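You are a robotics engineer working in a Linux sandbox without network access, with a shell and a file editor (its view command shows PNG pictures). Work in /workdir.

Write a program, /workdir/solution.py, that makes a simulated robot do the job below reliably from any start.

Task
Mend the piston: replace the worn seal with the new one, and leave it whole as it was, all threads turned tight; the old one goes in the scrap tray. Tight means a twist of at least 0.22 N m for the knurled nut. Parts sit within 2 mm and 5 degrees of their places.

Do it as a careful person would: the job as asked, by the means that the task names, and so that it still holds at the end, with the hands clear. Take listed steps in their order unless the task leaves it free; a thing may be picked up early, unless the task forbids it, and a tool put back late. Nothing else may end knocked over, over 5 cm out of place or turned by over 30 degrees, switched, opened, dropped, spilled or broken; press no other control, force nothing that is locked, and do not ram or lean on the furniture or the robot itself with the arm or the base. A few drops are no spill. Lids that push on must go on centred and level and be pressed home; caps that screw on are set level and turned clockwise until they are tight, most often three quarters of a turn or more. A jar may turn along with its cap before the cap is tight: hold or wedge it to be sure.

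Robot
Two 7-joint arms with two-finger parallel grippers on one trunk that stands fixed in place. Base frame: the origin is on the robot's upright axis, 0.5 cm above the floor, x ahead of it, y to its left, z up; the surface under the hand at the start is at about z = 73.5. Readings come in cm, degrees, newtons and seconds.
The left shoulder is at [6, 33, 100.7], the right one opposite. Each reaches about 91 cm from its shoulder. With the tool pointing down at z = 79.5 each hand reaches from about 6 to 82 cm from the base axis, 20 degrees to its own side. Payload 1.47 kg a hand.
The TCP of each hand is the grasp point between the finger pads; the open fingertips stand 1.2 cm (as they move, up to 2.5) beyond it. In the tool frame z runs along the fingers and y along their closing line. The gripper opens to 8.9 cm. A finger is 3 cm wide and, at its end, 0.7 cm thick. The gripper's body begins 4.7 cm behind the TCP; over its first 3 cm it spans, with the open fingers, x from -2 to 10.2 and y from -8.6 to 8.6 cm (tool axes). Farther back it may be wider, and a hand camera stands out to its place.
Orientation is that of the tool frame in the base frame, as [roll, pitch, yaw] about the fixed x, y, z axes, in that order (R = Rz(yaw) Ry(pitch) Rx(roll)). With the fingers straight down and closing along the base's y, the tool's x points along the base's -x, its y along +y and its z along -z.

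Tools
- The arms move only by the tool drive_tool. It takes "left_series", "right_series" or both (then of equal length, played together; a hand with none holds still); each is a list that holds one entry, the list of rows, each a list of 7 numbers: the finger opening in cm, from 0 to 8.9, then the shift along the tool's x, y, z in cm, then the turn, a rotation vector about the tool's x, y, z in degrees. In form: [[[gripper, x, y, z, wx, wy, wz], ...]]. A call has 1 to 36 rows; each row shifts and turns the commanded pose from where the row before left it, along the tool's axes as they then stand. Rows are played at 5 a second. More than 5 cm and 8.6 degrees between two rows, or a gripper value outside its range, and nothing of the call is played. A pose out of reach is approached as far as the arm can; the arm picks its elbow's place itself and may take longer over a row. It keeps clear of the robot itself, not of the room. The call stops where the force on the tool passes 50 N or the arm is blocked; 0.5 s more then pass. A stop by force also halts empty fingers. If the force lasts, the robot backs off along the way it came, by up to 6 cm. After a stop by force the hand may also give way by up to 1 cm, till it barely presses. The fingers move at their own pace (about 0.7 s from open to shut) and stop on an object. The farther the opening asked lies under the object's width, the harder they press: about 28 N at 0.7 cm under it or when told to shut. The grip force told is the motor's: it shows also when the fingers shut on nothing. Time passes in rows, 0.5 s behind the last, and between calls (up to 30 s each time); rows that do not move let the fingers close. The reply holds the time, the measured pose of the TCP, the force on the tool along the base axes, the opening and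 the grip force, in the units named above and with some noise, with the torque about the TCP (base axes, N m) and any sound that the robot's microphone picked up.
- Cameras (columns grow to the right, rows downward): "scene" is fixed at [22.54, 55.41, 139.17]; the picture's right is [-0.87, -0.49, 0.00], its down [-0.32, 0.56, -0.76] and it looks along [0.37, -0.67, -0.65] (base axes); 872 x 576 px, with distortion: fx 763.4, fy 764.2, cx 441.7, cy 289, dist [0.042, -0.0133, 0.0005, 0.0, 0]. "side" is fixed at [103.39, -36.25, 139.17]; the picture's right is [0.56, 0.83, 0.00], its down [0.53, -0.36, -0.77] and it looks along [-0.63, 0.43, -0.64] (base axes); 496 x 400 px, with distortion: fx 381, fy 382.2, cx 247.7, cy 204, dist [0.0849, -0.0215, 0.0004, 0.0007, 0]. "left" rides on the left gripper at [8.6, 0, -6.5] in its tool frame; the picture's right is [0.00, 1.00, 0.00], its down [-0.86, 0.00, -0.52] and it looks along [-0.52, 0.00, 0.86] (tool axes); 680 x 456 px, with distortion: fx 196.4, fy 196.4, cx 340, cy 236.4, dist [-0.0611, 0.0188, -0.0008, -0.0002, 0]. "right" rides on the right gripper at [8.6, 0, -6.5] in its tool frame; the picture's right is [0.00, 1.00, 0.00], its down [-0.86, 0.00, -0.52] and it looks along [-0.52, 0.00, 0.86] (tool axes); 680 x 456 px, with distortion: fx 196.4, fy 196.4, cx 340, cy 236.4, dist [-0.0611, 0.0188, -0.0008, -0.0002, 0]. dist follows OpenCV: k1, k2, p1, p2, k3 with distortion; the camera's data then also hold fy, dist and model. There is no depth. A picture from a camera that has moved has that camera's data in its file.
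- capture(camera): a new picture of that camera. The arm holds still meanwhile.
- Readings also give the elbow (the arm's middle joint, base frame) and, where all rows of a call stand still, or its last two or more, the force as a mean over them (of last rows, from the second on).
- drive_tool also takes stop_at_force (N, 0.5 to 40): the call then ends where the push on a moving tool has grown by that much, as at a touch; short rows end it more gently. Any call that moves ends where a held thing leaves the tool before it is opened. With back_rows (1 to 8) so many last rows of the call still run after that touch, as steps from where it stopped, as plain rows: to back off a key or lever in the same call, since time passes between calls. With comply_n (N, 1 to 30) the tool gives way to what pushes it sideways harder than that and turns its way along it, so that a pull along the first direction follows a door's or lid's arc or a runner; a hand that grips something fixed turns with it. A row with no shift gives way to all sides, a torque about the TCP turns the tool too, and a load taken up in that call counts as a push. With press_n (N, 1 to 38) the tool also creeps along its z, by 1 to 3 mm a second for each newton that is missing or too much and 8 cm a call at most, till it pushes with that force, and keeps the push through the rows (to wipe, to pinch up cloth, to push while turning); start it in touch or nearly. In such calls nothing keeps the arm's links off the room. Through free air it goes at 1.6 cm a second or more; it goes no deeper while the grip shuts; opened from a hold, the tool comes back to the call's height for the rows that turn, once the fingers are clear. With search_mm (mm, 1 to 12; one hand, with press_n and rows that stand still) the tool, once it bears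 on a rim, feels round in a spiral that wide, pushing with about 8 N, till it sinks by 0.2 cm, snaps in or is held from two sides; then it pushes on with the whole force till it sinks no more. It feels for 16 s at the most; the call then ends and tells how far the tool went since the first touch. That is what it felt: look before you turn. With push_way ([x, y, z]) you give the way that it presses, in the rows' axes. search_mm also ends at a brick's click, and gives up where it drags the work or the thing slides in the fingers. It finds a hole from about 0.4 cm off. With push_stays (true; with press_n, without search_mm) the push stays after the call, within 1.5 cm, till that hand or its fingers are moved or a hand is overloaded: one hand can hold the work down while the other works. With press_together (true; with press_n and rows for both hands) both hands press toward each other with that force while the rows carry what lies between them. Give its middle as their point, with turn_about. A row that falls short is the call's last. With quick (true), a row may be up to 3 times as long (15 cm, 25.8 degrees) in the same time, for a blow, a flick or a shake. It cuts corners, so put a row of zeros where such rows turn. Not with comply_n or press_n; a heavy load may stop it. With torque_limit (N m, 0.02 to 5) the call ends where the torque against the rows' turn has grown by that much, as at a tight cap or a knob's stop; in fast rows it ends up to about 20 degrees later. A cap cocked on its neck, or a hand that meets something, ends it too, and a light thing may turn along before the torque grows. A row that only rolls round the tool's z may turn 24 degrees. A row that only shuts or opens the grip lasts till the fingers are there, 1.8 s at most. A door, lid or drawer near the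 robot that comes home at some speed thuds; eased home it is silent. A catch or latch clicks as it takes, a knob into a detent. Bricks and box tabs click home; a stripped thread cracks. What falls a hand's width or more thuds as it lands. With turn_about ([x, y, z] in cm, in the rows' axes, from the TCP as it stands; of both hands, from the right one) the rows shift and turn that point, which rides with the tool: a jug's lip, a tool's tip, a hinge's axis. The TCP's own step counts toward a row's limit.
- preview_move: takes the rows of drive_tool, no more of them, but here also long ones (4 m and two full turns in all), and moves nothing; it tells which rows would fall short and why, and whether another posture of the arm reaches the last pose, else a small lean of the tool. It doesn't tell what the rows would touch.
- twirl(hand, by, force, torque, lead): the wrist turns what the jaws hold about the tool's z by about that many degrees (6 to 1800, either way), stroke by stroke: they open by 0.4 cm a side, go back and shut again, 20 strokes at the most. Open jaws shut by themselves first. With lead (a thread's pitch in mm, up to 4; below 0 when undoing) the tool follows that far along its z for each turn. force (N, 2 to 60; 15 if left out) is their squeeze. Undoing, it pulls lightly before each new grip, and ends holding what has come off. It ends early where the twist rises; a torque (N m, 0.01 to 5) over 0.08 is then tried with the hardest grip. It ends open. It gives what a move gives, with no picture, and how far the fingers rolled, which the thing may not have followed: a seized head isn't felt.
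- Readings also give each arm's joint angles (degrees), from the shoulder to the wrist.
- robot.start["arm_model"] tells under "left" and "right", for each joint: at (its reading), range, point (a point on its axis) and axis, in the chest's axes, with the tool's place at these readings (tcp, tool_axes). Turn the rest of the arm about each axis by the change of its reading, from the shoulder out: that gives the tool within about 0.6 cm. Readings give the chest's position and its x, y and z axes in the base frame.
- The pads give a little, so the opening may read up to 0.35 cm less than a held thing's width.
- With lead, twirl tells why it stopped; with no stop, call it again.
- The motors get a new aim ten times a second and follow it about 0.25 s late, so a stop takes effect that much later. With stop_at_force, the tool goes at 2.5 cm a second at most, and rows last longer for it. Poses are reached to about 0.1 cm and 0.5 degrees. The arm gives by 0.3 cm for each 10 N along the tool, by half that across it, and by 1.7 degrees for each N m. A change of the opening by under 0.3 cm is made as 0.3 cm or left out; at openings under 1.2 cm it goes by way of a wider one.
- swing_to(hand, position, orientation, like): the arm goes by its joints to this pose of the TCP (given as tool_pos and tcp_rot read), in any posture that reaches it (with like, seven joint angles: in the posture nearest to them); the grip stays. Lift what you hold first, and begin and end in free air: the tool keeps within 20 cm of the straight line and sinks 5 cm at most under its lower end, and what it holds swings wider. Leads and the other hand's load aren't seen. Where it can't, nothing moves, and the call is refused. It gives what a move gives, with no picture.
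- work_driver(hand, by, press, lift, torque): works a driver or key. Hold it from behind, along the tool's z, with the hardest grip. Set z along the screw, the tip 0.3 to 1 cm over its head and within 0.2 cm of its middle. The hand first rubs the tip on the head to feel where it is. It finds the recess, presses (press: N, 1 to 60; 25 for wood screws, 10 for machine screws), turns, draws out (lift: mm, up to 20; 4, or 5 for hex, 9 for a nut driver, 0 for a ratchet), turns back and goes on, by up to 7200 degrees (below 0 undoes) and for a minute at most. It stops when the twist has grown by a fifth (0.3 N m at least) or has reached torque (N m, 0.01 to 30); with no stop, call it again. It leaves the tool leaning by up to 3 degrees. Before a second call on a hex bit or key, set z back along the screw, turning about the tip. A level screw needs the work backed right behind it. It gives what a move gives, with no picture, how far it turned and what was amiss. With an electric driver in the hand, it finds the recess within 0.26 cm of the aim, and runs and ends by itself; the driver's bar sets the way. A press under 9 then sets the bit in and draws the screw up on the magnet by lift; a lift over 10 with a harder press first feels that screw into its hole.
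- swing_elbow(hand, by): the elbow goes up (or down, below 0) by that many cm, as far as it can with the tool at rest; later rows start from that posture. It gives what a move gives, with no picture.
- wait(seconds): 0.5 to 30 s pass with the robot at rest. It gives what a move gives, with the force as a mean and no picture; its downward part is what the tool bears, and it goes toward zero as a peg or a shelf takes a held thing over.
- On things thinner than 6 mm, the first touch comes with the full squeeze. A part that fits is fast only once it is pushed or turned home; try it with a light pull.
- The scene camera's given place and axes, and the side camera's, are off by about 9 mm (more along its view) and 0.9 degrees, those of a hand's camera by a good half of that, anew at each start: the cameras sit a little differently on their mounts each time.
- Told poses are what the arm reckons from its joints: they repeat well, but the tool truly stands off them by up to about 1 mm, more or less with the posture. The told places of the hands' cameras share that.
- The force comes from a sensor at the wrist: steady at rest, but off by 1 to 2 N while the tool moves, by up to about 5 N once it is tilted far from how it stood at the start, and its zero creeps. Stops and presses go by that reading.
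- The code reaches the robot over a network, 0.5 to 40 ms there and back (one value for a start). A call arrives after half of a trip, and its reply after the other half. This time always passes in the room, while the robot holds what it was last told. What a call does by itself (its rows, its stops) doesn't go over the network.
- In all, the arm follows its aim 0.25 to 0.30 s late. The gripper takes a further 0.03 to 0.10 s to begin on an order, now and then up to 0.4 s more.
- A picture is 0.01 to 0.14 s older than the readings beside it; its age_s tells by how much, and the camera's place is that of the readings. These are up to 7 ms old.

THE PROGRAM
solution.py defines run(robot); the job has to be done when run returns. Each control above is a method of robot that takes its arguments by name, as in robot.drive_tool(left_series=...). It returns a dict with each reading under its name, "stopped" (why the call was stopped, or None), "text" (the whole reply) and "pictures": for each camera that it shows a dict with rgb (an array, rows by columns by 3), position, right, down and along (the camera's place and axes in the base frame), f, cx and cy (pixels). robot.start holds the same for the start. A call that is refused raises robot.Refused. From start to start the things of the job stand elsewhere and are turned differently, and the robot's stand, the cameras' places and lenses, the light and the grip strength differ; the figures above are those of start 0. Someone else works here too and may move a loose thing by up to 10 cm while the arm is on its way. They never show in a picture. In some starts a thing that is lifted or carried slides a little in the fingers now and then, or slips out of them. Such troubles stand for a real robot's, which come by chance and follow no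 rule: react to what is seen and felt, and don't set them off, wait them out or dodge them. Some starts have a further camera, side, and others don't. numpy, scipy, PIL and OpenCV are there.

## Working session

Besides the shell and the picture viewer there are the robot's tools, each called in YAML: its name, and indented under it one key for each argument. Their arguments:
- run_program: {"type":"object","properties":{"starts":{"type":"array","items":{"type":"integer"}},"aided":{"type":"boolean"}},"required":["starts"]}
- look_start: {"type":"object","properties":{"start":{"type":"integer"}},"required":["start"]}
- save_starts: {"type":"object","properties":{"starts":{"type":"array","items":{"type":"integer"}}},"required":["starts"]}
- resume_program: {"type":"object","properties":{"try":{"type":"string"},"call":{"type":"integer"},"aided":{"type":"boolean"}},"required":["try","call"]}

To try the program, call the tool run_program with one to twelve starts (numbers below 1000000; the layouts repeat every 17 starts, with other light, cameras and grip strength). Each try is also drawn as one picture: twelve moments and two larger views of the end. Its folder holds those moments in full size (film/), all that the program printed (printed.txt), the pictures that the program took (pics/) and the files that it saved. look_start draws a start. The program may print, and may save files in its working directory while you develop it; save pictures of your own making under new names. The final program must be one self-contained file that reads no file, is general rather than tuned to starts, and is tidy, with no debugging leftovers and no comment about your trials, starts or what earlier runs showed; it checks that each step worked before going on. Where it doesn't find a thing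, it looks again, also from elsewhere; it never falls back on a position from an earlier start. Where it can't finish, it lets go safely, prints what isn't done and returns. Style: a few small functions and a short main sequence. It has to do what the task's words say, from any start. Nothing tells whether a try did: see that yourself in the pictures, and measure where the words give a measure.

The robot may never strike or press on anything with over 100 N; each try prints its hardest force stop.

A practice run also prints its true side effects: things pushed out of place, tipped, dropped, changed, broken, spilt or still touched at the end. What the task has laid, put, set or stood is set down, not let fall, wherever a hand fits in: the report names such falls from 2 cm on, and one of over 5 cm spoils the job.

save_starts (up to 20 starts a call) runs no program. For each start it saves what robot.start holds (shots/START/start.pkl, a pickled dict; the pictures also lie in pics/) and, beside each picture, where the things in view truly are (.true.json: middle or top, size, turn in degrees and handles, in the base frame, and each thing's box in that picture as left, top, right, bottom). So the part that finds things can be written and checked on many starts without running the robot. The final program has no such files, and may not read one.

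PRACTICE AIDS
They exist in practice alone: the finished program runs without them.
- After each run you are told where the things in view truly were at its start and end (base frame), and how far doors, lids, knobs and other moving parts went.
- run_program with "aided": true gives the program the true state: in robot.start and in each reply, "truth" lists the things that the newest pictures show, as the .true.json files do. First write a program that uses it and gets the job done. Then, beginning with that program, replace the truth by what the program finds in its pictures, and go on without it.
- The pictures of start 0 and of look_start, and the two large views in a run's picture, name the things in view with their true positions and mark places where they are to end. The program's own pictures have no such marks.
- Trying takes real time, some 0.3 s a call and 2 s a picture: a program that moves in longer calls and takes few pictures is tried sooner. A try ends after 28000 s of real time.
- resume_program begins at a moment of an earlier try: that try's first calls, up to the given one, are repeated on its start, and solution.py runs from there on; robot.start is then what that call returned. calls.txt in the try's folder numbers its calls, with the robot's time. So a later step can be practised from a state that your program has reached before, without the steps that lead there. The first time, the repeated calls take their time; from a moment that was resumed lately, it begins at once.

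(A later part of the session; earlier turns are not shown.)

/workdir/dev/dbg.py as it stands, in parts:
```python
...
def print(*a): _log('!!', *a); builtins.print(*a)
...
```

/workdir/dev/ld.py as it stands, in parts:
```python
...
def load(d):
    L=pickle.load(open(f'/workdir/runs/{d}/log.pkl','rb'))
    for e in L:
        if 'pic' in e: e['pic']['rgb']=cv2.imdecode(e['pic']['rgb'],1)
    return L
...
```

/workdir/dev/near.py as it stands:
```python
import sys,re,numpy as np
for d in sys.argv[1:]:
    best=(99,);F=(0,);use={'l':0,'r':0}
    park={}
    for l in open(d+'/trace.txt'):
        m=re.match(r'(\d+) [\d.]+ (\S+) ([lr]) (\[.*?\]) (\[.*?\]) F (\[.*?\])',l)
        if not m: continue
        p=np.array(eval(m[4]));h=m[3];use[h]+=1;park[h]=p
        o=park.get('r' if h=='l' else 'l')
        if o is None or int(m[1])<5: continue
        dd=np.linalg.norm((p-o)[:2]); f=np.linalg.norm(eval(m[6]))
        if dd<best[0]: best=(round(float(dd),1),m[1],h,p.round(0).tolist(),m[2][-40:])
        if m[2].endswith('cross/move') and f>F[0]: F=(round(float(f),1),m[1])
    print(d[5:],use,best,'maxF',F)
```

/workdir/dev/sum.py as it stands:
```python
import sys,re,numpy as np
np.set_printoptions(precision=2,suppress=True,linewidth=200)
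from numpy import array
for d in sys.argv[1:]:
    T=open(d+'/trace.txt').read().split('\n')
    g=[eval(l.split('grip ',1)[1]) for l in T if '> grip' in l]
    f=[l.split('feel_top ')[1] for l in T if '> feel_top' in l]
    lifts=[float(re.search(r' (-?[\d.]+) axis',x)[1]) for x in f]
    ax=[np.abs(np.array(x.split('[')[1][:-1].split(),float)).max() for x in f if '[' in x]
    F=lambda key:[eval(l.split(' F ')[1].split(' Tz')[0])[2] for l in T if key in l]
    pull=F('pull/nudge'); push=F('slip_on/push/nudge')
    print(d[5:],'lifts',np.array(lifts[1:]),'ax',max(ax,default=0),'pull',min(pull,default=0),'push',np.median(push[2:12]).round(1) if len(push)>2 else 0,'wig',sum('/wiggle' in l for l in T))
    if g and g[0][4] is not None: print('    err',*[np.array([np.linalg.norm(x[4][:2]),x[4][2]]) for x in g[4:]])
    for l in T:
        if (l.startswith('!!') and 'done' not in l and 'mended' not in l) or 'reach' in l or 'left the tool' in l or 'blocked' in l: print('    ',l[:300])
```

run_program:
  starts: [309,310,311,312,313,314,315,316]
  aided: true

```text
start 309: the program ran to its end; ended at 743 s after 285 calls; force stops 0; side effects: none; picture: runs/030_start309/film.png
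truly, at the start (base frame, cm): filler piston middle [59.8, 2.2, 80.7], turned -84.0 degrees; seal middle [54.6, -23.5, 75.8], turned -73.0 degrees; guide ring middle [59.8, 2.2, 84.4], turned -84.0 degrees; end plate middle [59.8, 2.2, 85.5], turned -84.0 degrees; knurled nut middle [59.8, 2.2, 86.9], turned -84.0 degrees; worn seal middle [59.8, 2.2, 83.2], turned -84.0 degrees; scrap tray top [61.0, 21.0, 75.2], turned -88.0 degrees; service tray middle [54.6, -23.5, 75.4], turned -73.0 degrees
truly, at the end (base frame, cm): filler piston middle [59.8, 2.2, 80.7], turned -83.0 degrees; seal middle [59.8, 2.2, 83.2], turned -50.0 degrees; guide ring middle [59.7, 2.2, 84.4], turned -81.0 degrees; end plate middle [59.7, 2.2, 85.5], turned -86.0 degrees; knurled nut middle [59.8, 2.2, 86.9], turned 53.0 degrees; worn seal middle [60.8, 20.8, 75.8], turned -67.0 degrees; scrap tray top [61.0, 21.0, 75.2], turned -88.0 degrees; service tray middle [54.6, -23.5, 75.4], turned -73.0 degrees; scrap tray middle [61.0, 21.0, 76.3], turned -88.0 degrees
Trouble: the end plate is not where it was seen.
The nut took a twist of 0.35 N m.
The piston is mended.

start 310: the program ran to its end; ended at 772 s after 284 calls; force stops 0; side effects: none; picture: runs/030_start310/film.png
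truly, at the start (base frame, cm): filler piston middle [63.0, 3.6, 79.4], turned -83.0 degrees; seal middle [54.3, -21.0, 74.5], turned -76.0 degrees; guide ring middle [63.0, 3.6, 83.1], turned -83.0 degrees; end plate middle [63.0, 3.6, 84.2], turned -83.0 degrees; knurled nut middle [63.0, 3.6, 85.6], turned -83.0 degrees; worn seal middle [63.0, 3.6, 81.9], turned -83.0 degrees; scrap tray top [49.8, 20.1, 73.9], turned -99.0 degrees; scrap tray middle [49.8, 20.1, 75.0], turned -99.0 degrees; service tray middle [54.3, -21.0, 74.1], turned -76.0 degrees
truly, at the end (base frame, cm): filler piston middle [63.0, 3.6, 79.4], turned -83.0 degrees; seal middle [63.0, 3.6, 81.9], turned -58.0 degrees; guide ring middle [63.1, 3.6, 83.1], turned -90.0 degrees; end plate middle [63.0, 3.5, 84.2], turned -83.0 degrees; knurled nut middle [63.0, 3.6, 85.6], turned 64.0 degrees; worn seal middle [49.7, 20.1, 74.5], turned -72.0 degrees; scrap tray top [49.9, 20.1, 73.9], turned -99.0 degrees; scrap tray middle [49.9, 20.1, 75.0], turned -99.0 degrees; service tray middle [54.3, -20.9, 74.1], turned -76.0 degrees
Trouble: the new seal is not where it was seen.
Trouble: the end plate is not in the fingers.
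The nut took a twist of 0.38 N m.
The piston is mended.

start 311: the program ran to its end; ended at 632 s after 227 calls; force stops 0; side effects: none; picture: runs/030_start311/film.png
truly, at the start (base frame, cm): filler piston middle [57.4, -19.7, 79.3], turned -71.0 degrees; seal middle [43.5, -41.4, 74.4], turned -107.0 degrees; guide ring middle [57.4, -19.7, 83.0], turned -71.0 degrees; end plate middle [57.4, -19.7, 84.1], turned -71.0 degrees; knurled nut middle [57.4, -19.7, 85.4], turned -71.0 degrees; worn seal middle [57.4, -19.7, 81.8], turned -71.0 degrees; scrap tray top [57.0, 2.3, 73.8], turned -107.0 degrees; service tray middle [43.5, -41.4, 74.0], turned -107.0 degrees; scrap tray middle [57.0, 2.3, 74.9], turned -107.0 degrees; piston leaflet middle [80.8, -25.0, 86.6], turned -100.0 degrees
truly, at the end (base frame, cm): filler piston middle [57.4, -19.7, 79.3], turned -71.0 degrees; seal middle [57.4, -19.7, 81.8], turned -80.0 degrees; guide ring middle [57.4, -19.7, 82.9], turned -66.0 degrees; end plate middle [57.4, -19.8, 84.0], turned -70.0 degrees; knurled nut middle [57.4, -19.7, 85.4], turned -101.0 degrees; worn seal middle [56.8, 2.3, 74.4], turned -50.0 degrees; scrap tray top [57.1, 2.3, 73.8], turned -107.0 degrees; service tray middle [43.5, -41.4, 74.0], turned -107.0 degrees
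The nut took a twist of 0.38 N m.
The piston is mended.

start 312: the program ran to its end; ended at 657 s after 246 calls; force stops 0; side effects: none; picture: runs/030_start312/film.png
truly, at the start (base frame, cm): filler piston middle [60.6, 0.7, 80.1], turned -88.0 degrees; seal middle [44.8, -21.6, 75.2], turned -93.0 degrees; guide ring middle [60.6, 0.7, 83.8], turned -88.0 degrees; end plate middle [60.6, 0.7, 84.9], turned -88.0 degrees; knurled nut middle [60.6, 0.7, 86.2], turned -88.0 degrees; worn seal middle [60.6, 0.7, 82.6], turned -88.0 degrees; scrap tray top [56.7, 20.5, 74.6], turned -131.0 degrees; scrap tray middle [56.7, 20.5, 75.7], turned -131.0 degrees; service tray middle [44.8, -21.6, 74.8], turned -93.0 degrees
truly, at the end (base frame, cm): filler piston middle [60.6, 0.7, 80.1], turned -88.0 degrees; seal middle [60.6, 0.7, 82.6], turned -79.0 degrees; guide ring middle [60.6, 0.7, 83.7], turned -88.0 degrees; end plate middle [60.6, 0.7, 84.8], turned -89.0 degrees; knurled nut middle [60.6, 0.7, 86.2], turned -115.0 degrees; worn seal middle [56.4, 20.5, 75.2], turned -71.0 degrees; scrap tray top [56.7, 20.5, 74.6], turned -131.0 degrees; service tray middle [44.8, -21.6, 74.8], turned -93.0 degrees; scrap tray middle [56.7, 20.5, 75.7], turned -131.0 degrees
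The nut took a twist of 0.36 N m.
The piston is mended.

start 313: the program ran to its end; ended at 646 s after 236 calls; force stops 0; side effects: none; picture: runs/030_start313/film.png
truly, at the start (base frame, cm): filler piston middle [62.3, 10.5, 80.2], turned -81.0 degrees; seal middle [53.5, -13.4, 75.2], turned -78.0 degrees; guide ring middle [62.3, 10.5, 83.8], turned -81.0 degrees; end plate middle [62.3, 10.5, 84.9], turned -81.0 degrees; knurled nut middle [62.3, 10.5, 86.3], turned -81.0 degrees; worn seal middle [62.3, 10.5, 82.6], turned -81.0 degrees; scrap tray top [58.8, 32.2, 74.6], turned -118.0 degrees; service tray middle [53.5, -13.4, 74.8], turned -78.0 degrees; scrap tray middle [58.8, 32.2, 75.7], turned -118.0 degrees
truly, at the end (base frame, cm): filler piston middle [62.3, 10.5, 80.2], turned -81.0 degrees; seal middle [62.4, 10.5, 82.6], turned -65.0 degrees; guide ring middle [62.3, 10.5, 83.8], turned -83.0 degrees; end plate middle [62.3, 10.5, 84.9], turned -87.0 degrees; knurled nut middle [62.3, 10.5, 86.3], turned 61.0 degrees; worn seal middle [58.4, 32.1, 75.2], turned -61.0 degrees; scrap tray top [58.8, 32.2, 74.6], turned -118.0 degrees; scrap tray middle [58.8, 32.2, 75.7], turned -118.0 degrees; service tray middle [53.5, -13.4, 74.8], turned -78.0 degrees
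The nut took a twist of 0.35 N m.
The piston is mended.

start 314: the program ran to its end; ended at 749 s after 269 calls; force stops 0; side effects: none; picture: runs/030_start314/film.png
truly, at the start (base frame, cm): filler piston middle [55.8, 5.9, 79.3], turned -81.0 degrees; seal middle [58.9, -21.7, 74.4], turned -94.0 degrees; guide ring middle [55.8, 5.9, 82.9], turned -81.0 degrees; end plate middle [55.8, 5.9, 84.0], turned -81.0 degrees; knurled nut middle [55.8, 5.9, 85.4], turned -81.0 degrees; worn seal middle [55.8, 5.9, 81.8], turned -81.0 degrees; scrap tray top [56.0, 23.9, 73.8], turned -71.0 degrees; service tray middle [58.9, -21.7, 74.0], turned -94.0 degrees; scrap tray middle [56.0, 23.9, 74.9], turned -71.0 degrees
truly, at the end (base frame, cm): filler piston middle [55.8, 5.9, 79.3], turned -81.0 degrees; seal middle [55.9, 5.9, 81.7], turned -74.0 degrees; guide ring middle [55.8, 5.9, 82.9], turned -82.0 degrees; end plate middle [55.8, 6.0, 84.0], turned -80.0 degrees; knurled nut middle [55.8, 5.9, 85.4], turned 65.0 degrees; worn seal middle [56.0, 24.0, 74.4], turned -63.0 degrees; scrap tray top [56.0, 23.9, 73.8], turned -71.0 degrees; scrap tray middle [56.0, 23.9, 74.9], turned -71.0 degrees; service tray middle [58.9, -21.7, 74.0], turned -94.0 degrees
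Trouble: the end plate is not in the fingers.
The nut took a twist of 0.37 N m.
The piston is mended.

start 315: the program ran to its end; ended at 703 s after 262 calls; force stops 0; side effects: none; picture: runs/030_start315/film.png
truly, at the start (base frame, cm): filler piston middle [50.0, -2.0, 79.6], turned -76.0 degrees; seal middle [51.3, -28.0, 74.7], turned -84.0 degrees; guide ring middle [50.0, -2.0, 83.2], turned -76.0 degrees; end plate middle [50.0, -2.0, 84.3], turned -76.0 degrees; knurled nut middle [50.0, -2.0, 85.7], turned -76.0 degrees; worn seal middle [50.0, -2.0, 82.1], turned -76.0 degrees; scrap tray top [63.1, 12.6, 74.1], turned -101.0 degrees; scrap tray middle [63.1, 12.6, 75.2], turned -101.0 degrees; service tray middle [51.3, -28.0, 74.3], turned -84.0 degrees
truly, at the end (base frame, cm): filler piston middle [50.0, -2.0, 79.6], turned -76.0 degrees; seal middle [50.0, -2.0, 82.0], turned -55.0 degrees; guide ring middle [50.0, -2.0, 83.2], turned -77.0 degrees; end plate middle [50.1, -2.0, 84.3], turned -77.0 degrees; knurled nut middle [50.0, -2.0, 85.7], turned 74.0 degrees; worn seal middle [63.0, 12.5, 74.7], turned -61.0 degrees; scrap tray top [63.1, 12.6, 74.1], turned -101.0 degrees; service tray middle [51.3, -27.9, 74.3], turned -84.0 degrees
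The nut took a twist of 0.39 N m.
The piston is mended.

start 316: the program ran to its end; ended at 659 s after 248 calls; force stops 0; side effects: none; picture: runs/030_start316/film.png
truly, at the start (base frame, cm): filler piston middle [45.2, -0.7, 79.5], turned -71.0 degrees; seal middle [47.3, -25.2, 74.6], turned -88.0 degrees; guide ring middle [45.2, -0.7, 83.1], turned -71.0 degrees; end plate middle [45.2, -0.7, 84.2], turned -71.0 degrees; knurled nut middle [45.2, -0.7, 85.6], turned -71.0 degrees; worn seal middle [45.2, -0.7, 82.0], turned -71.0 degrees; scrap tray top [57.6, 17.2, 74.0], turned -87.0 degrees; service tray middle [47.3, -25.2, 74.2], turned -88.0 degrees; scrap tray middle [57.6, 17.2, 75.1], turned -87.0 degrees
truly, at the end (base frame, cm): filler piston middle [45.2, -0.7, 79.5], turned -71.0 degrees; seal middle [45.2, -0.7, 81.9], turned -65.0 degrees; guide ring middle [45.2, -0.6, 83.1], turned -73.0 degrees; end plate middle [45.2, -0.6, 84.2], turned -72.0 degrees; knurled nut middle [45.2, -0.7, 85.6], turned -108.0 degrees; worn seal middle [57.6, 17.0, 74.6], turned -52.0 degrees; scrap tray top [57.6, 17.2, 74.0], turned -87.0 degrees; service tray middle [47.3, -25.3, 74.2], turned -88.0 degrees; scrap tray middle [57.6, 17.2, 75.1], turned -87.0 degrees
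The nut took a twist of 0.35 N m.
The piston is mended.
```

```bash
cd /workdir && python3 dev/sum.py runs/029_* runs/030_* 2>&1 | cut -c1-220 | head -60; python3 dev/near.py runs/029_* runs/030_* 2>&1 | cut -c1-120; grep -c 'out of reach' runs/029_*/trace.txt runs/030_*/trace.txt | tr '\n' ' '
```

```text
029_start300 lifts [ 0.    0.03  0.02  0.03 -0.03  0.03  0.03 -0.01] ax 0.06 pull -10.4 push 10.4 wig 2
    err [0.03 0.09] [0.07 0.08] [0.1  0.09] [ 0.12 -0.03]
     !! The nut took a twist of 0.35 N m.
029_start301 lifts [ 0.    0.01  0.03  0.02  0.03 -0.    0.02  0.01] ax 0.08 pull -7.6 push 14.2 wig 2
    err [0.04 0.01] [0.06 0.08] [ 0.04 -0.05] [ 0.04 -0.13]
     3 4.5 survey/park/move r [40.45, -15.95, 103.04] [-179.7, 0.1, -179.8] F [-0.2, 0.6, -0.4] Tz -0.01 w 8.87 gf 0.0 j7 -140.5 row 4 (right hand): the arm was blocked; the commanded pose is now the measured one the rig
     4 5.5 survey/park r [40.38, -16.49, 103.04] [-179.5, 0.2, 178.8] F [0.5, 0.5, -0.2] Tz -0.01 w 8.87 gf 0.1 j7 -139.4 stopped (right hand): the arm was blocked; the commanded pose is now the measured one the right fo
     !! Trouble: the new seal is not in the fingers.
     !! The nut took a twist of 0.35 N m.
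029_start302 lifts [0.02 0.04 0.04 0.03 0.01 0.03 0.03 0.02] ax 0.11 pull -9.9 push 10.0 wig 2
    err [0.04 0.17] [0.08 0.22] [0.1  0.19] [0.04 0.07]
     !! The nut took a twist of 0.38 N m.
029_start303 lifts [ 0.    0.02  0.01  0.01  0.06  0.03 -0.   -0.02] ax 0.04 pull -12.3 push 15.9 wig 2
    err [ 0.09 -0.04] [0.03 0.08] [0.03 0.08] [ 0.03 -0.05]
     !! The nut took a twist of 0.42 N m.
029_start304 lifts [ 0.01  0.03  0.01  0.02  0.03  0.03 -0.    0.  ] ax 0.07 pull -12.1 push 14.2 wig 2
    err [0.09 0.1 ] [0.07 0.13] [0.05 0.11] [0.04 0.19] [0.04 0.1 ]
     189 461.9 refit/take/rise/move l [31.09, 2.23, 85.19] [-179.6, 0.0, 179.6] F [-0.7, -0.6, 0.2] Tz 0.01 w 3.07 gf 0.1 j7 -130.6 row 16 (left hand): the held thing left the tool; the commanded pose is now the measured
     !! Trouble: the end plate is not in the fingers.
     !! The nut took a twist of 0.42 N m.
029_start305 lifts [-0.02  0.03  0.02  0.02  0.02  0.02  0.01  0.  ] ax 0.06 pull -14.3 push 9.2 wig 2
    err [0.04 0.01] [ 0.05 -0.04] [0.01 0.12] [0.07 0.03] [ 0.13 -0.15]
     !! Trouble: the new seal is not in the fingers.
     !! The nut took a twist of 0.40 N m.
029_start306 lifts [0.02 0.04 0.04 0.04 0.1  0.06 0.04 0.01] ax 0.11 pull -11.7 push 10.0 wig 2
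    err [ 0.08 -0.09] [ 0.08 -0.05] [ 0.09 -0.  ] [ 0.11 -0.13]
     !! The nut took a twist of 0.40 N m.
029_start307 lifts [ 0.02  0.04  0.05  0.04  0.08  0.03  0.03 -0.01] ax 0.07 pull -13.0 push 6.5 wig 2
    err [0.09 0.03] [0.07 0.13] [0.13 0.07] [0.09 0.11]
     !! Trouble: the guide ring is not in the fingers.
     !! The nut took a twist of 0.36 N m.
029_start308 lifts [ 0.    0.01  0.02  0.01  0.03  0.01  0.01 -0.03] ax 0.1 pull -11.7 push 12.0 wig 2
    err [ 0.1  -0.05] [0.06 0.09] [0.05 0.09] [0.06 0.03]
     !! The nut took a twist of 0.52 N m.
030_start309 lifts [ 0.   -0.01  0.02  0.01 -0.03  0.02 -0.   -0.01] ax 0.04 pull -11.4 push 14.4 wig 2
    err [0.01 0.03] [0.11 0.08] [0.08 0.04] [ 0.09 -0.06]
     !! Trouble: the end plate is not where it was seen.
     !! The nut took a twist of 0.35 N m.
030_start310 lifts [0.01 0.04 0.03 0.06 0.11 0.02 0.01 0.  ] ax 0.11 pull -8.2 push 11.7 wig 2
    err [ 0.13 -0.12] [0.11 0.03] [ 0.06 -0.06] [0.12 0.01] [ 0.03 -0.18]
     !! Trouble: the new seal is not where it was seen.
     216 513.7 refit/take/rise/move l [51.67, -4.27, 78.21] [-180.0, 0.0, -179.0] F [-0.2, 0.4, -0.3] Tz 0.01 w 3.04 gf 0.1 j7 -137.6 row 5 (left hand): the held thing left the tool; the commanded pose is now the measure
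     !! Trouble: the end plate is not in the fingers.
     !! The nut took a twist of 0.38 N m.
030_start311 lifts [0.   0.01 0.03 0.02 0.03 0.04 0.03 0.  ] ax 0.04 pull -14.2 push 14.7 wig 2
    err [ 0.02 -0.  ] [0.08 0.02] [0.02 0.02] [ 0.1  -0.13]
     !! The nut took a twist of 0.38 N m.
030_start312 lifts [-0.02 -0.02 -0.01  0.05  0.07  0.04  0.01 -0.03] ax 0.09 pull -13.4 push 15.4 wig 2
    err [0.07 0.01] [0.1  0.08] [0.05 0.11] [ 0.07 -0.03]
     !! The nut took a twist of 0.36 N m.
030_start313 lifts [0.01 0.04 0.03 0.05 0.04 0.04 0.02 0.01] ax 0.13 pull -6.6 push 10.8 wig 2
    err [0.12 0.15] [0.14 0.23] [0.15 0.16] [0.11 0.07]
     !! The nut took a twist of 0.35 N m.
030_start314 lifts [ 0.    0.03  0.03  0.02  0.03 -0.    0.03  0.  ] ax 0.06 pull -10.5 push 11.5 wig 2
    err [ 0.06 -0.05] [0.08 0.  ] [ 0.06 -0.04] [0.01 0.02] [ 0.04 -0.01]
     203 484.7 refit/take/rise/move l [43.97, -2.92, 84.28] [-179.7, -0.3, -178.5] F [0.4, -0.1, -0.2] Tz 0.02 w 3.07 gf 0.1 j7 -135.3 row 17 (left hand): the held thing left the tool; the commanded pose is now the measu
     !! Trouble: the end plate is not in the fingers.
     !! The nut took a twist of 0.37 N m.
030_start315 lifts [-0.09 -0.01 -0.04 -0.08  0.02 -0.07  0.01 -0.09] ax 0.09 pull -10.7 push 12.9 wig 2
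    err [0.13 0.07] [0.11 0.21] [0.1  0.12] [0.13 0.18]
029_start300 {'l': 161, 'r': 48} (32.0, '64', 'l', [56.0, -8.0, 90.0], 't_aside/set_down/hover/travel/cross/move') maxF 
029_start301 {'l': 166, 'r': 51} (19.1, '118', 'l', [48.0, -18.0, 90.0], 'ake/pick_up/visit/search/peek/cross/move') max
029_start302 {'l': 167, 'r': 48} (32.1, '124', 'r', [55.0, 7.0, 103.0], 'ake/choose_arm/calibrate/peek/cross/move') maxF
029_start303 {'l': 197, 'r': 5} (23.4, '119', 'l', [52.0, -16.0, 91.0], 'ake/pick_up/visit/search/peek/cross/move') maxF
029_start304 {'l': 205, 'r': 6} (25.3, '7', 'r', [50.0, 12.0, 103.0], 'survey/search/peek/cross/move') maxF (1.2, '206')
029_start305 {'l': 209, 'r': 26} (33.9, '160', 'l', [48.0, -1.0, 90.0], 'empty_hand/rise/move') maxF (1.5, '241')
029_start306 {'l': 163, 'r': 47} (30.0, '125', 'r', [54.0, 9.0, 102.0], 'ake/choose_arm/calibrate/peek/cross/move') maxF
029_start307 {'l': 171, 'r': 47} (24.0, '128', 'r', [41.0, 10.0, 103.0], 'ake/choose_arm/calibrate/peek/cross/move') max
029_start308 {'l': 200, 'r': 5} (20.7, '120', 'l', [47.0, -16.0, 90.0], 'ake/pick_up/visit/search/peek/cross/move') maxF
030_start309 {'l': 186, 'r': 53} (28.9, '78', 'l', [48.0, -7.0, 91.0], 't_aside/set_down/hover/travel/cross/move') maxF 
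030_start310 {'l': 173, 'r': 61} (31.9, '185', 'l', [42.0, -2.0, 90.0], 'ake/pick_up/visit/search/peek/cross/move') maxF
030_start311 {'l': 2, 'r': 189} (34.4, '82', 'r', [43.0, -1.0, 76.0], 'put_aside/set_down/lower/descend/nudge') maxF (1.
030_start312 {'l': 37, 'r': 167} (26.7, '66', 'r', [48.0, 9.0, 91.0], 'put_aside/set_down/lower/rise/move') maxF (1.5, '
030_start313 {'l': 195, 'r': 5} (26.1, '118', 'l', [54.0, -14.0, 91.0], 'ake/pick_up/visit/search/peek/cross/move') maxF
030_start314 {'l': 170, 'r': 53} (28.2, '125', 'r', [53.0, 10.0, 102.0], 'ake/choose_arm/calibrate/peek/cross/move') max
030_start315 {'l': 127, 'r': 93} (27.0, '37', 'l', [49.0, -9.0, 103.0], 'ake/choose_arm/calibrate/peek/cross/move') maxF
030_start316 {'l': 105, 'r': 101} (25.1, '57', 'l', [43.0, -9.0, 103.0], 'ake/choose_arm/calibrate/peek/cross/move') max
runs/029_start300/trace.txt:0 runs/029_start301/trace.txt:0 runs/029_start302/trace.txt:0 runs/029_start303/trace.txt:0 runs/029_start304/trace.txt:0 runs/029_start305/trace.txt:0 runs/029_start306/trace.txt:0 runs/029_start307/trace.txt:0 runs/029_start308/trace.txt:0 runs/030_start309/trace.txt:0 runs/030_start310/trace.txt:0 runs/030_start311/trace.txt:0 runs/030_start312/trace.txt:0 runs/030_start313/trace.txt:0 runs/030_start314/trace.txt:0 runs/030_start315/trace.txt:0 runs/030_start316/trace.txt:0 
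```

View /workdir/runs/030_start310/film.png

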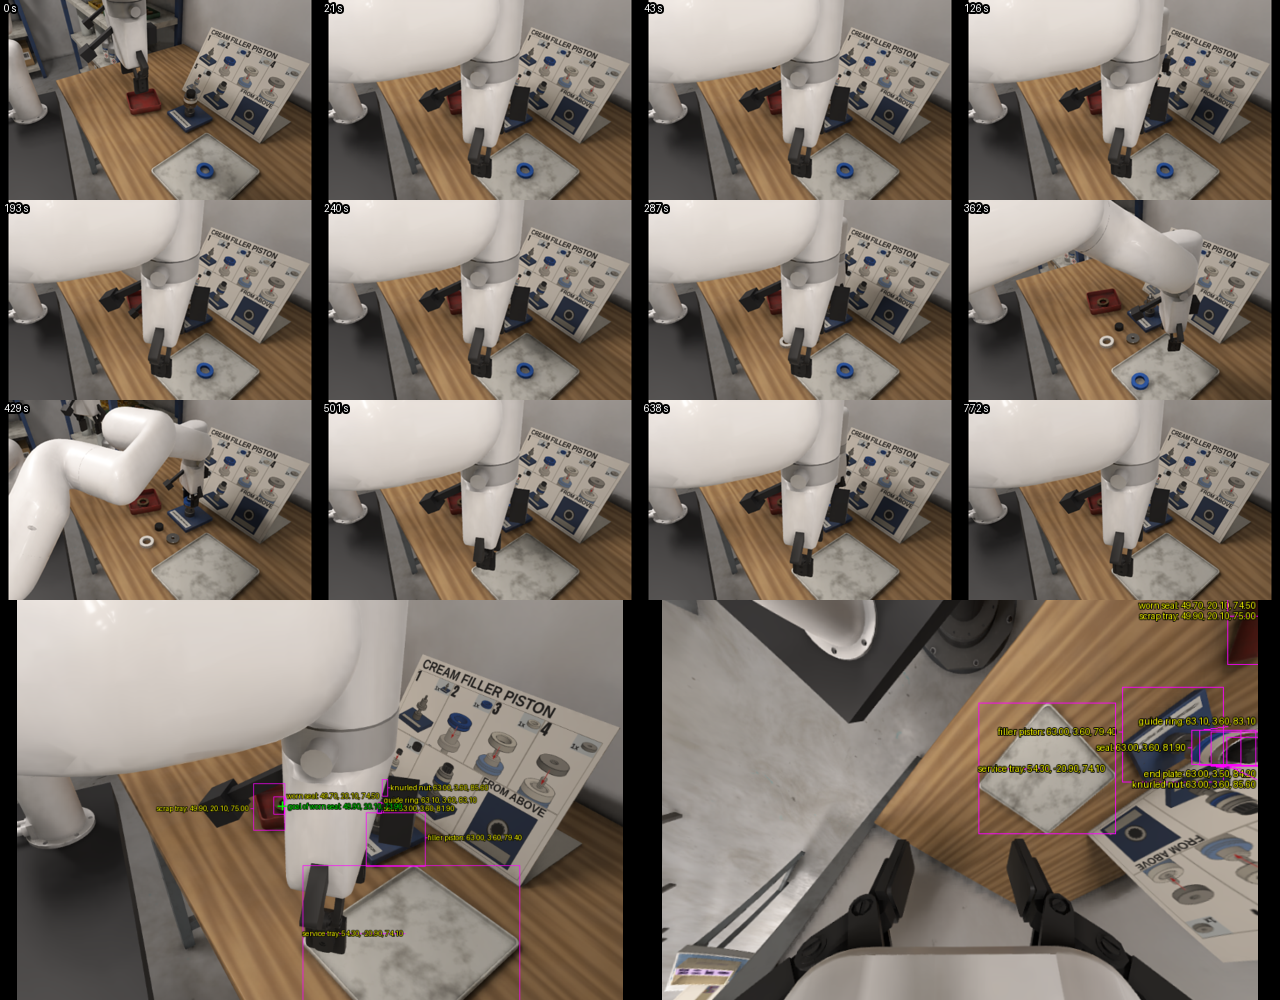

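```bash
cd /workdir && head -14 runs/029_start301/trace.txt | cut -c1-420; grep -l 'blocked' runs/0[1-3]*/trace.txt | tr '\n' ' '; python3 - <<'EOF'
import pickle
L=pickle.load(open('/workdir/runs/029_start301/log.pkl','rb'))
print(type(L), len(L)); 
for x in (L[:5] if isinstance(L,list) else []): print(str(x)[:700]); print()
EOF
ls shots | tr '\n' ' '
```

```text
      {'filler piston': ([62.1, 3.3, 79.3], -115.0, 0), 'seal': ([47.8, -17.7, 74.4], -92.0, 0), 'guide ring': ([62.1, 3.3, 83.0], -115.0, 0), 'end plate': ([62.1, 3.3, 84.1], -115.0, 0), 'knurled nut': ([62.1, 3.3, 85.5], -115.0, 0), 'worn seal': ([62.1, 3.3, 81.8], -115.0, 0), 'service tray': ([47.8, -17.7, 74.0], -92.0, 0), 'scrap tray': ([66.8, 24.2, 74.9], -121.0, 0)}
1 1.4 survey/park/move l [35.89, 23.71, 105.01] [-180.0, 0.0, -180.0] F [0.0, 0.1, -0.2] Tz 0.0 w 8.87 gf 0.0 j7 -127.8 
2 3.4 survey/park l [36.0, 32.99, 105.81] [-180.0, 0.2, -140.1] F [0.0, 0.0, -0.1] Tz 0.01 w 8.87 gf 0.0 j7 -130.0 
3 4.5 survey/park/move r [40.45, -15.95, 103.04] [-179.7, 0.1, -179.8] F [-0.2, 0.6, -0.4] Tz -0.01 w 8.87 gf 0.0 j7 -140.5 row 4 (right hand): the arm was blocked; the commanded pose is now the measured one the right forearm leant on something, up to 15 N stops so far: 1
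4 5.5 survey/park r [40.38, -16.49, 103.04] [-179.5, 0.2, 178.8] F [0.5, 0.5, -0.2] Tz -0.01 w 8.87 gf 0.1 j7 -139.4 stopped (right hand): the arm was blocked; the commanded pose is now the measured one the right forearm leant on something, up to 26 N stops so far: 2
5 7.4 survey/search/peek/cross/move r [58.0, -8.02, 102.75] [179.9, -0.1, 171.0] F [0.0, 0.5, -0.5] Tz 0.0 w 8.87 gf 0.0 j7 -156.2  the right forearm leant on something, up to 16 N stops so far: 2
      {'piston leaflet': ([85.0, -0.8, 86.7], -114.0, 0)}
   > match_piston 0.45
   > spot_piston ('', (array([ 61.73,   3.45,  75.81, 154.6 ]), 1.0))
7 10.0 survey/choose_arm/park/move r [53.46, -10.11, 102.72] [179.9, -0.1, 171.0] F [0.3, 0.2, -0.7] Tz 0.0 w 8.87 gf 0.1 j7 -152.0  stops so far: 2
8 11.8 survey/choose_arm/park r [35.99, -33.02, 105.82] [179.7, 0.1, 139.9] F [-0.3, -0.6, 0.0] Tz 0.0 w 8.87 gf 0.1 j7 -129.9  stops so far: 2
9 14.9 survey/choose_arm/calibrate/search/peek/cross/move l [61.77, 3.46, 90.31] [-180.0, -0.2, -172.9] F [-0.1, 0.0, -0.1] Tz 0.01 w 8.87 gf 0.0 j7 -147.0  stops so far: 2
   > match_piston 0.39
   > spot_piston ('', (array([ 61.56,   3.52,  76.18, 154.79]), 1.0))
runs/029_start301/trace.txt <class 'list'> 46
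{'n': 6, 'tag': 'survey/search/peek/look', 'h': 'right', 'pic': {'position': array([ 49.48,  -6.67, 109.37]), 'right': array([0.1567, 0.9877, 0.0026]), 'down': array([ 0.8471, -0.1357,  0.5139]), 'along': array([ 0.5078, -0.0784, -0.8579]), 'f': 196.4, 'cx': 340.0, 'cy': 236.4, 'fy': 196.4, 'dist': array([-0.0611,  0.0188, -0.0008, -0.0002,  0.    ]), 'model': 'radial', 'age_s': 0.039, 'rgb': array([137,  80,  78, ...,  66,  96, 130], shape=(470413,), dtype=uint8)}, 'truth': {'filler piston': ([62.1, 3.3, 79.3], -115.0, 0), 'seal': ([47.8, -17.7, 74.4], -92.0, 0), 'guide ring': ([62.1, 3.3, 83.0], -115.0, 0), 'end plate': ([62.1, 3.3, 84.1], -115.0, 0), 'knurled nut': ([62.1, 3.3, 85.5], -11

{'n': 10, 'tag': 'survey/choose_arm/calibrate/search/peek/look', 'h': 'left', 'pic': {'position': array([53.27,  2.42, 96.74]), 'right': array([-0.1244,  0.9923,  0.0015]), 'down': array([0.8523, 0.106 , 0.5122]), 'along': array([ 0.5081,  0.065 , -0.8589]), 'f': 196.4, 'cx': 340.0, 'cy': 236.4, 'fy': 196.4, 'dist': array([-0.0611,  0.0188, -0.0008, -0.0002,  0.    ]), 'model': 'radial', 'age_s': 0.024, 'rgb': array([137,  80,  78, ...,  66,  96, 130], shape=(423127,), dtype=uint8)}, 'truth': {'filler piston': ([62.1, 3.3, 79.3], -115.0, 0), 'seal': ([47.8, -17.7, 74.4], -92.0, 0), 'guide ring': ([62.1, 3.3, 83.0], -115.0, 0), 'end plate': ([62.1, 3.3, 84.1], -115.0, 0), 'knurled nut': ([62.

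{'n': 12, 'tag': 'survey/choose_arm/calibrate/peek/look', 'h': 'left', 'pic': {'position': array([58.02,  3.69, 96.79]), 'right': array([-0.9285, -0.3713, -0.0022]), 'down': array([-0.3193,  0.7954,  0.5151]), 'along': array([-0.1895,  0.479 , -0.8571]), 'f': 196.4, 'cx': 340.0, 'cy': 236.4, 'fy': 196.4, 'dist': array([-0.0611,  0.0188, -0.0008, -0.0002,  0.    ]), 'model': 'radial', 'age_s': 0.016, 'rgb': array([137,  80,  78, ...,  66,  96, 130], shape=(454658,), dtype=uint8)}, 'truth': {'filler piston': ([62.1, 3.3, 79.3], -115.0, 0), 'seal': ([47.8, -17.7, 74.4], -92.0, 0), 'guide ring': ([62.1, 3.3, 83.0], -115.0, 0), 'end plate': ([62.1, 3.3, 84.1], -115.0, 0), 'knurled nut': ([62.1, 3

{'n': 14, 'tag': 'survey/choose_arm/calibrate/peek/look', 'h': 'left', 'pic': {'position': array([ 54.61,  -5.27, 109.12]), 'right': array([-0.6685,  0.7437,  0.004 ]), 'down': array([0.6376, 0.5702, 0.5181]), 'along': array([ 0.383 ,  0.3488, -0.8554]), 'f': 196.4, 'cx': 340.0, 'cy': 236.4, 'fy': 196.4, 'dist': array([-0.0611,  0.0188, -0.0008, -0.0002,  0.    ]), 'model': 'radial', 'age_s': 0.028, 'rgb': array([137,  80,  78, ...,  66,  96, 130], shape=(478295,), dtype=uint8)}, 'truth': {'filler piston': ([62.1, 3.3, 79.3], -115.0, 0), 'seal': ([47.8, -17.7, 74.4], -92.0, 0), 'guide ring': ([62.1, 3.3, 83.0], -115.0, 0), 'end plate': ([62.1, 3.3, 84.1], -115.0, 0), 'knurled nut': ([62.1, 3

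{'n': 16, 'tag': 'survey/choose_arm/calibrate/peek/look', 'h': 'left', 'pic': {'position': array([47.64, 11.45, 96.78]), 'right': array([-1.175e-01,  9.930e-01,  7.000e-04]), 'down': array([0.8514, 0.1004, 0.5148]), 'along': array([ 0.5112,  0.0611, -0.8573]), 'f': 196.4, 'cx': 340.0, 'cy': 236.4, 'fy': 196.4, 'dist': array([-0.0611,  0.0188, -0.0008, -0.0002,  0.    ]), 'model': 'radial', 'age_s': 0.032, 'rgb': array([137,  80,  78, ...,  66,  96, 130], shape=(423932,), dtype=uint8)}, 'truth': {'filler piston': ([62.1, 3.3, 79.3], -115.0, 0), 'seal': ([47.8, -17.7, 74.4], -92.0, 0), 'guide ring': ([62.1, 3.3, 83.0], -115.0, 0), 'end plate': ([62.1, 3.3, 84.1], -115.0, 0), 'knurled nut': ([6

0 1 10 11 12 13 14 15 16 2 3 4 5 6 7 8 9 
```

View /workdir/runs/029_start301/film.png

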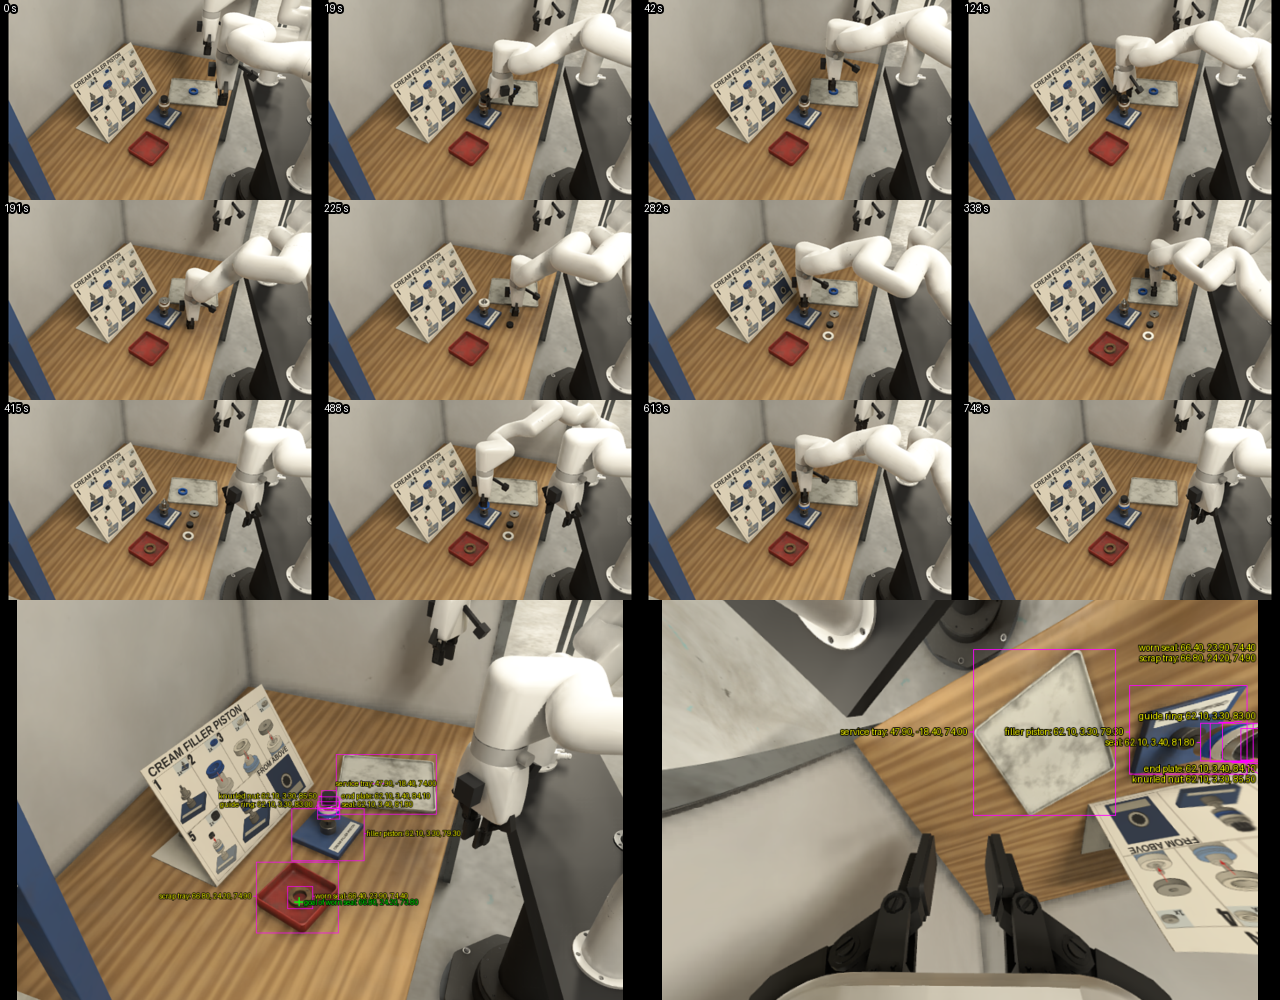

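save_starts:
  starts: [301]

```text
shots/301: start.pkl, pics/000_scene.true.json, pics/000_right.true.json, pics/000_left.true.json, pics/000_side.true.json
```

```bash
cd /workdir && python3 - <<'EOF'
import pickle,glob,numpy as np
for s in list(range(17))+[301]:
    d=pickle.load(open(f'shots/{s}/start.pkl','rb'))
    print(s, *[ (np.round(d[f'{h}_tool_pos']).astype(int).tolist(), np.round(d[f'{h}_elbow']).astype(int).tolist(), np.round(d[f'{h}_joint angles']).astype(int).tolist()) for h in ('left','right')], {k:np.round(v['position']).astype(int).tolist() for k,v in d['pictures'].items() if k in('scene','side')})
EOF
ls shots/301/pics; grep -l 'leant' runs/*/trace.txt runs/*/calls.txt 2>/dev/null
```

```text
0 ([35, 17, 112], [1, 41, 129], [51, -29, -16, 118, -8, 90, -143]) ([42, -19, 106], [6, -41, 129], [66, -22, -37, 120, -13, 79, -146]) {'scene': [23, 55, 139], 'side': [103, -36, 139]}
1 ([35, 18, 111], [2, 44, 128], [62, -33, -24, 120, -12, 91, -139]) ([44, -13, 104], [8, -36, 130], [66, -12, -36, 115, -7, 75, -147]) {'scene': [16, 72, 115], 'side': [76, -49, 148]}
2 ([41, 22, 104], [10, 51, 124], [91, -45, -53, 125, -34, 86, -130]) ([38, -7, 111], [5, -34, 130], [39, -12, 0, 106, 0, 86, -142]) {'scene': [12, 85, 105], 'side': [37, -40, 159]}
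3 ([43, 16, 106], [6, 37, 130], [51, -15, -24, 116, -6, 78, -150]) ([37, -14, 110], [4, -40, 129], [58, -24, -20, 116, -8, 86, -140]) {'scene': [59, 61, 146], 'side': [59, 118, 195]}
4 ([40, 23, 110], [1, 40, 129], [42, -26, -20, 119, -8, 86, -156]) ([38, -11, 110], [4, -38, 130], [55, -19, -17, 114, -6, 84, -140]) {'scene': [18, -59, 133], 'side': [-12, -117, 170]}
5 ([52, 3, 105], [18, 29, 128], [8, 17, 31, 84, -9, 81, -141]) ([39, -41, 105], [3, -19, 127], [-64, -37, 38, 128, 22, 83, 145]) {'scene': [-8, -58, 131], 'side': [-62, -97, 167]}
6 ([37, 13, 110], [2, 38, 130], [44, -22, -9, 117, -4, 84, -144]) ([44, -15, 105], [8, -37, 130], [66, -14, -36, 116, -8, 76, -147]) {'scene': [16, 99, 148], 'side': [58, 140, 168]}
7 ([34, 20, 112], [1, 45, 127], [59, -36, -22, 120, -13, 94, -140]) ([38, -9, 109], [5, -35, 130], [43, -14, -5, 111, -1, 83, -142]) {'scene': [-3, 107, 131], 'side': [23, 54, 156]}
8 ([40, 23, 104], [1, 42, 129], [49, -28, -26, 128, -12, 78, -152]) ([38, -10, 109], [5, -37, 130], [54, -18, -15, 113, -5, 84, -140]) {'scene': [10, -83, 154], 'side': [34, 67, 135]}
9 ([45, 12, 105], [7, 33, 130], [41, -9, -12, 113, -2, 75, -150]) ([36, -14, 112], [4, -41, 129], [60, -25, -21, 115, -9, 89, -140]) {'scene': [24, 65, 118], 'side': [21, -49, 154]}
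10 ([36, 16, 113], [4, 42, 129], [64, -28, -25, 114, -11, 92, -138]) ([43, -16, 106], [7, -38, 130], [66, -17, -36, 116, -10, 78, -147]) {'scene': [14, 87, 164], 'side': [-10, 155, 218]}
11 ([42, 19, 107], [12, 48, 126], [96, -38, -54, 117, -30, 88, -131]) ([44, -13, 103], [8, -35, 130], [57, -10, -28, 117, -5, 72, -148]) {'scene': [26, -57, 133], 'side': [-9, -111, 170]}
12 ([46, 28, 107], [12, 52, 123], [94, -47, -58, 113, -39, 95, -137]) ([44, -13, 103], [8, -34, 130], [55, -9, -25, 115, -4, 73, -149]) {'scene': [64, 97, 165], 'side': [9, 162, 220]}
13 ([40, 24, 104], [4, 48, 126], [69, -37, -41, 128, -23, 82, -142]) ([37, -14, 112], [4, -40, 129], [58, -24, -20, 113, -8, 90, -140]) {'scene': [18, -67, 111], 'side': [34, -68, 183]}
14 ([41, 21, 104], [6, 45, 128], [71, -31, -42, 125, -20, 80, -143]) ([46, -7, 113], [11, -30, 130], [25, 1, 8, 88, 0, 90, -146]) {'scene': [24, -55, 135], 'side': [22, 71, 135]}
15 ([43, 47, 104], [4, 30, 130], [-36, -16, 13, 120, 4, 76, 156]) ([39, 2, 111], [10, -29, 130], [40, 1, 6, 93, 0, 86, -134]) {'scene': [-25, 87, 154], 'side': [-78, 142, 202]}
16 ([36, 14, 110], [2, 39, 130], [45, -24, -10, 118, -4, 85, -144]) ([37, -14, 110], [4, -40, 129], [58, -24, -20, 117, -8, 85, -140]) {'scene': [38, 62, 139], 'side': [24, -53, 139]}
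301 ([41, 22, 105], [10, 51, 124], [90, -45, -51, 123, -33, 89, -131]) ([44, -14, 103], [8, -38, 130], [73, -15, -42, 118, -10, 74, -145]) {'scene': [55, 97, 164], 'side': [-96, -54, 220]}
000_left.json
000_left.png
000_left.true.json
000_right.json
000_right.png
000_right.true.json
000_scene.json
000_scene.png
000_scene.true.json
000_side.json
000_side.png
000_side.true.json
runs/029_start301/trace.txt
```

```bash
cd /workdir && python3 - <<'EOF'
from PIL import Image
ims=[Image.open(f'shots/301/pics/000_{c}.png').convert('RGB') for c in ('scene','side','right','left')]
W=Image.new('RGB',(1400,960))
for i,im in enumerate(ims):
    im.thumbnail((700,480)); W.paste(im,((i%2)*700,(i//2)*480))
W.save('tmp/a.png')
EOF
head -6 runs/029_start301/calls.txt | cut -c1-500
```

```text
1 1.4 s drive_tool
2 3.4 s swing_to
3 4.5 s drive_tool
4 5.5 s swing_to
5 7.4 s drive_tool
6 7.4 s capture
```

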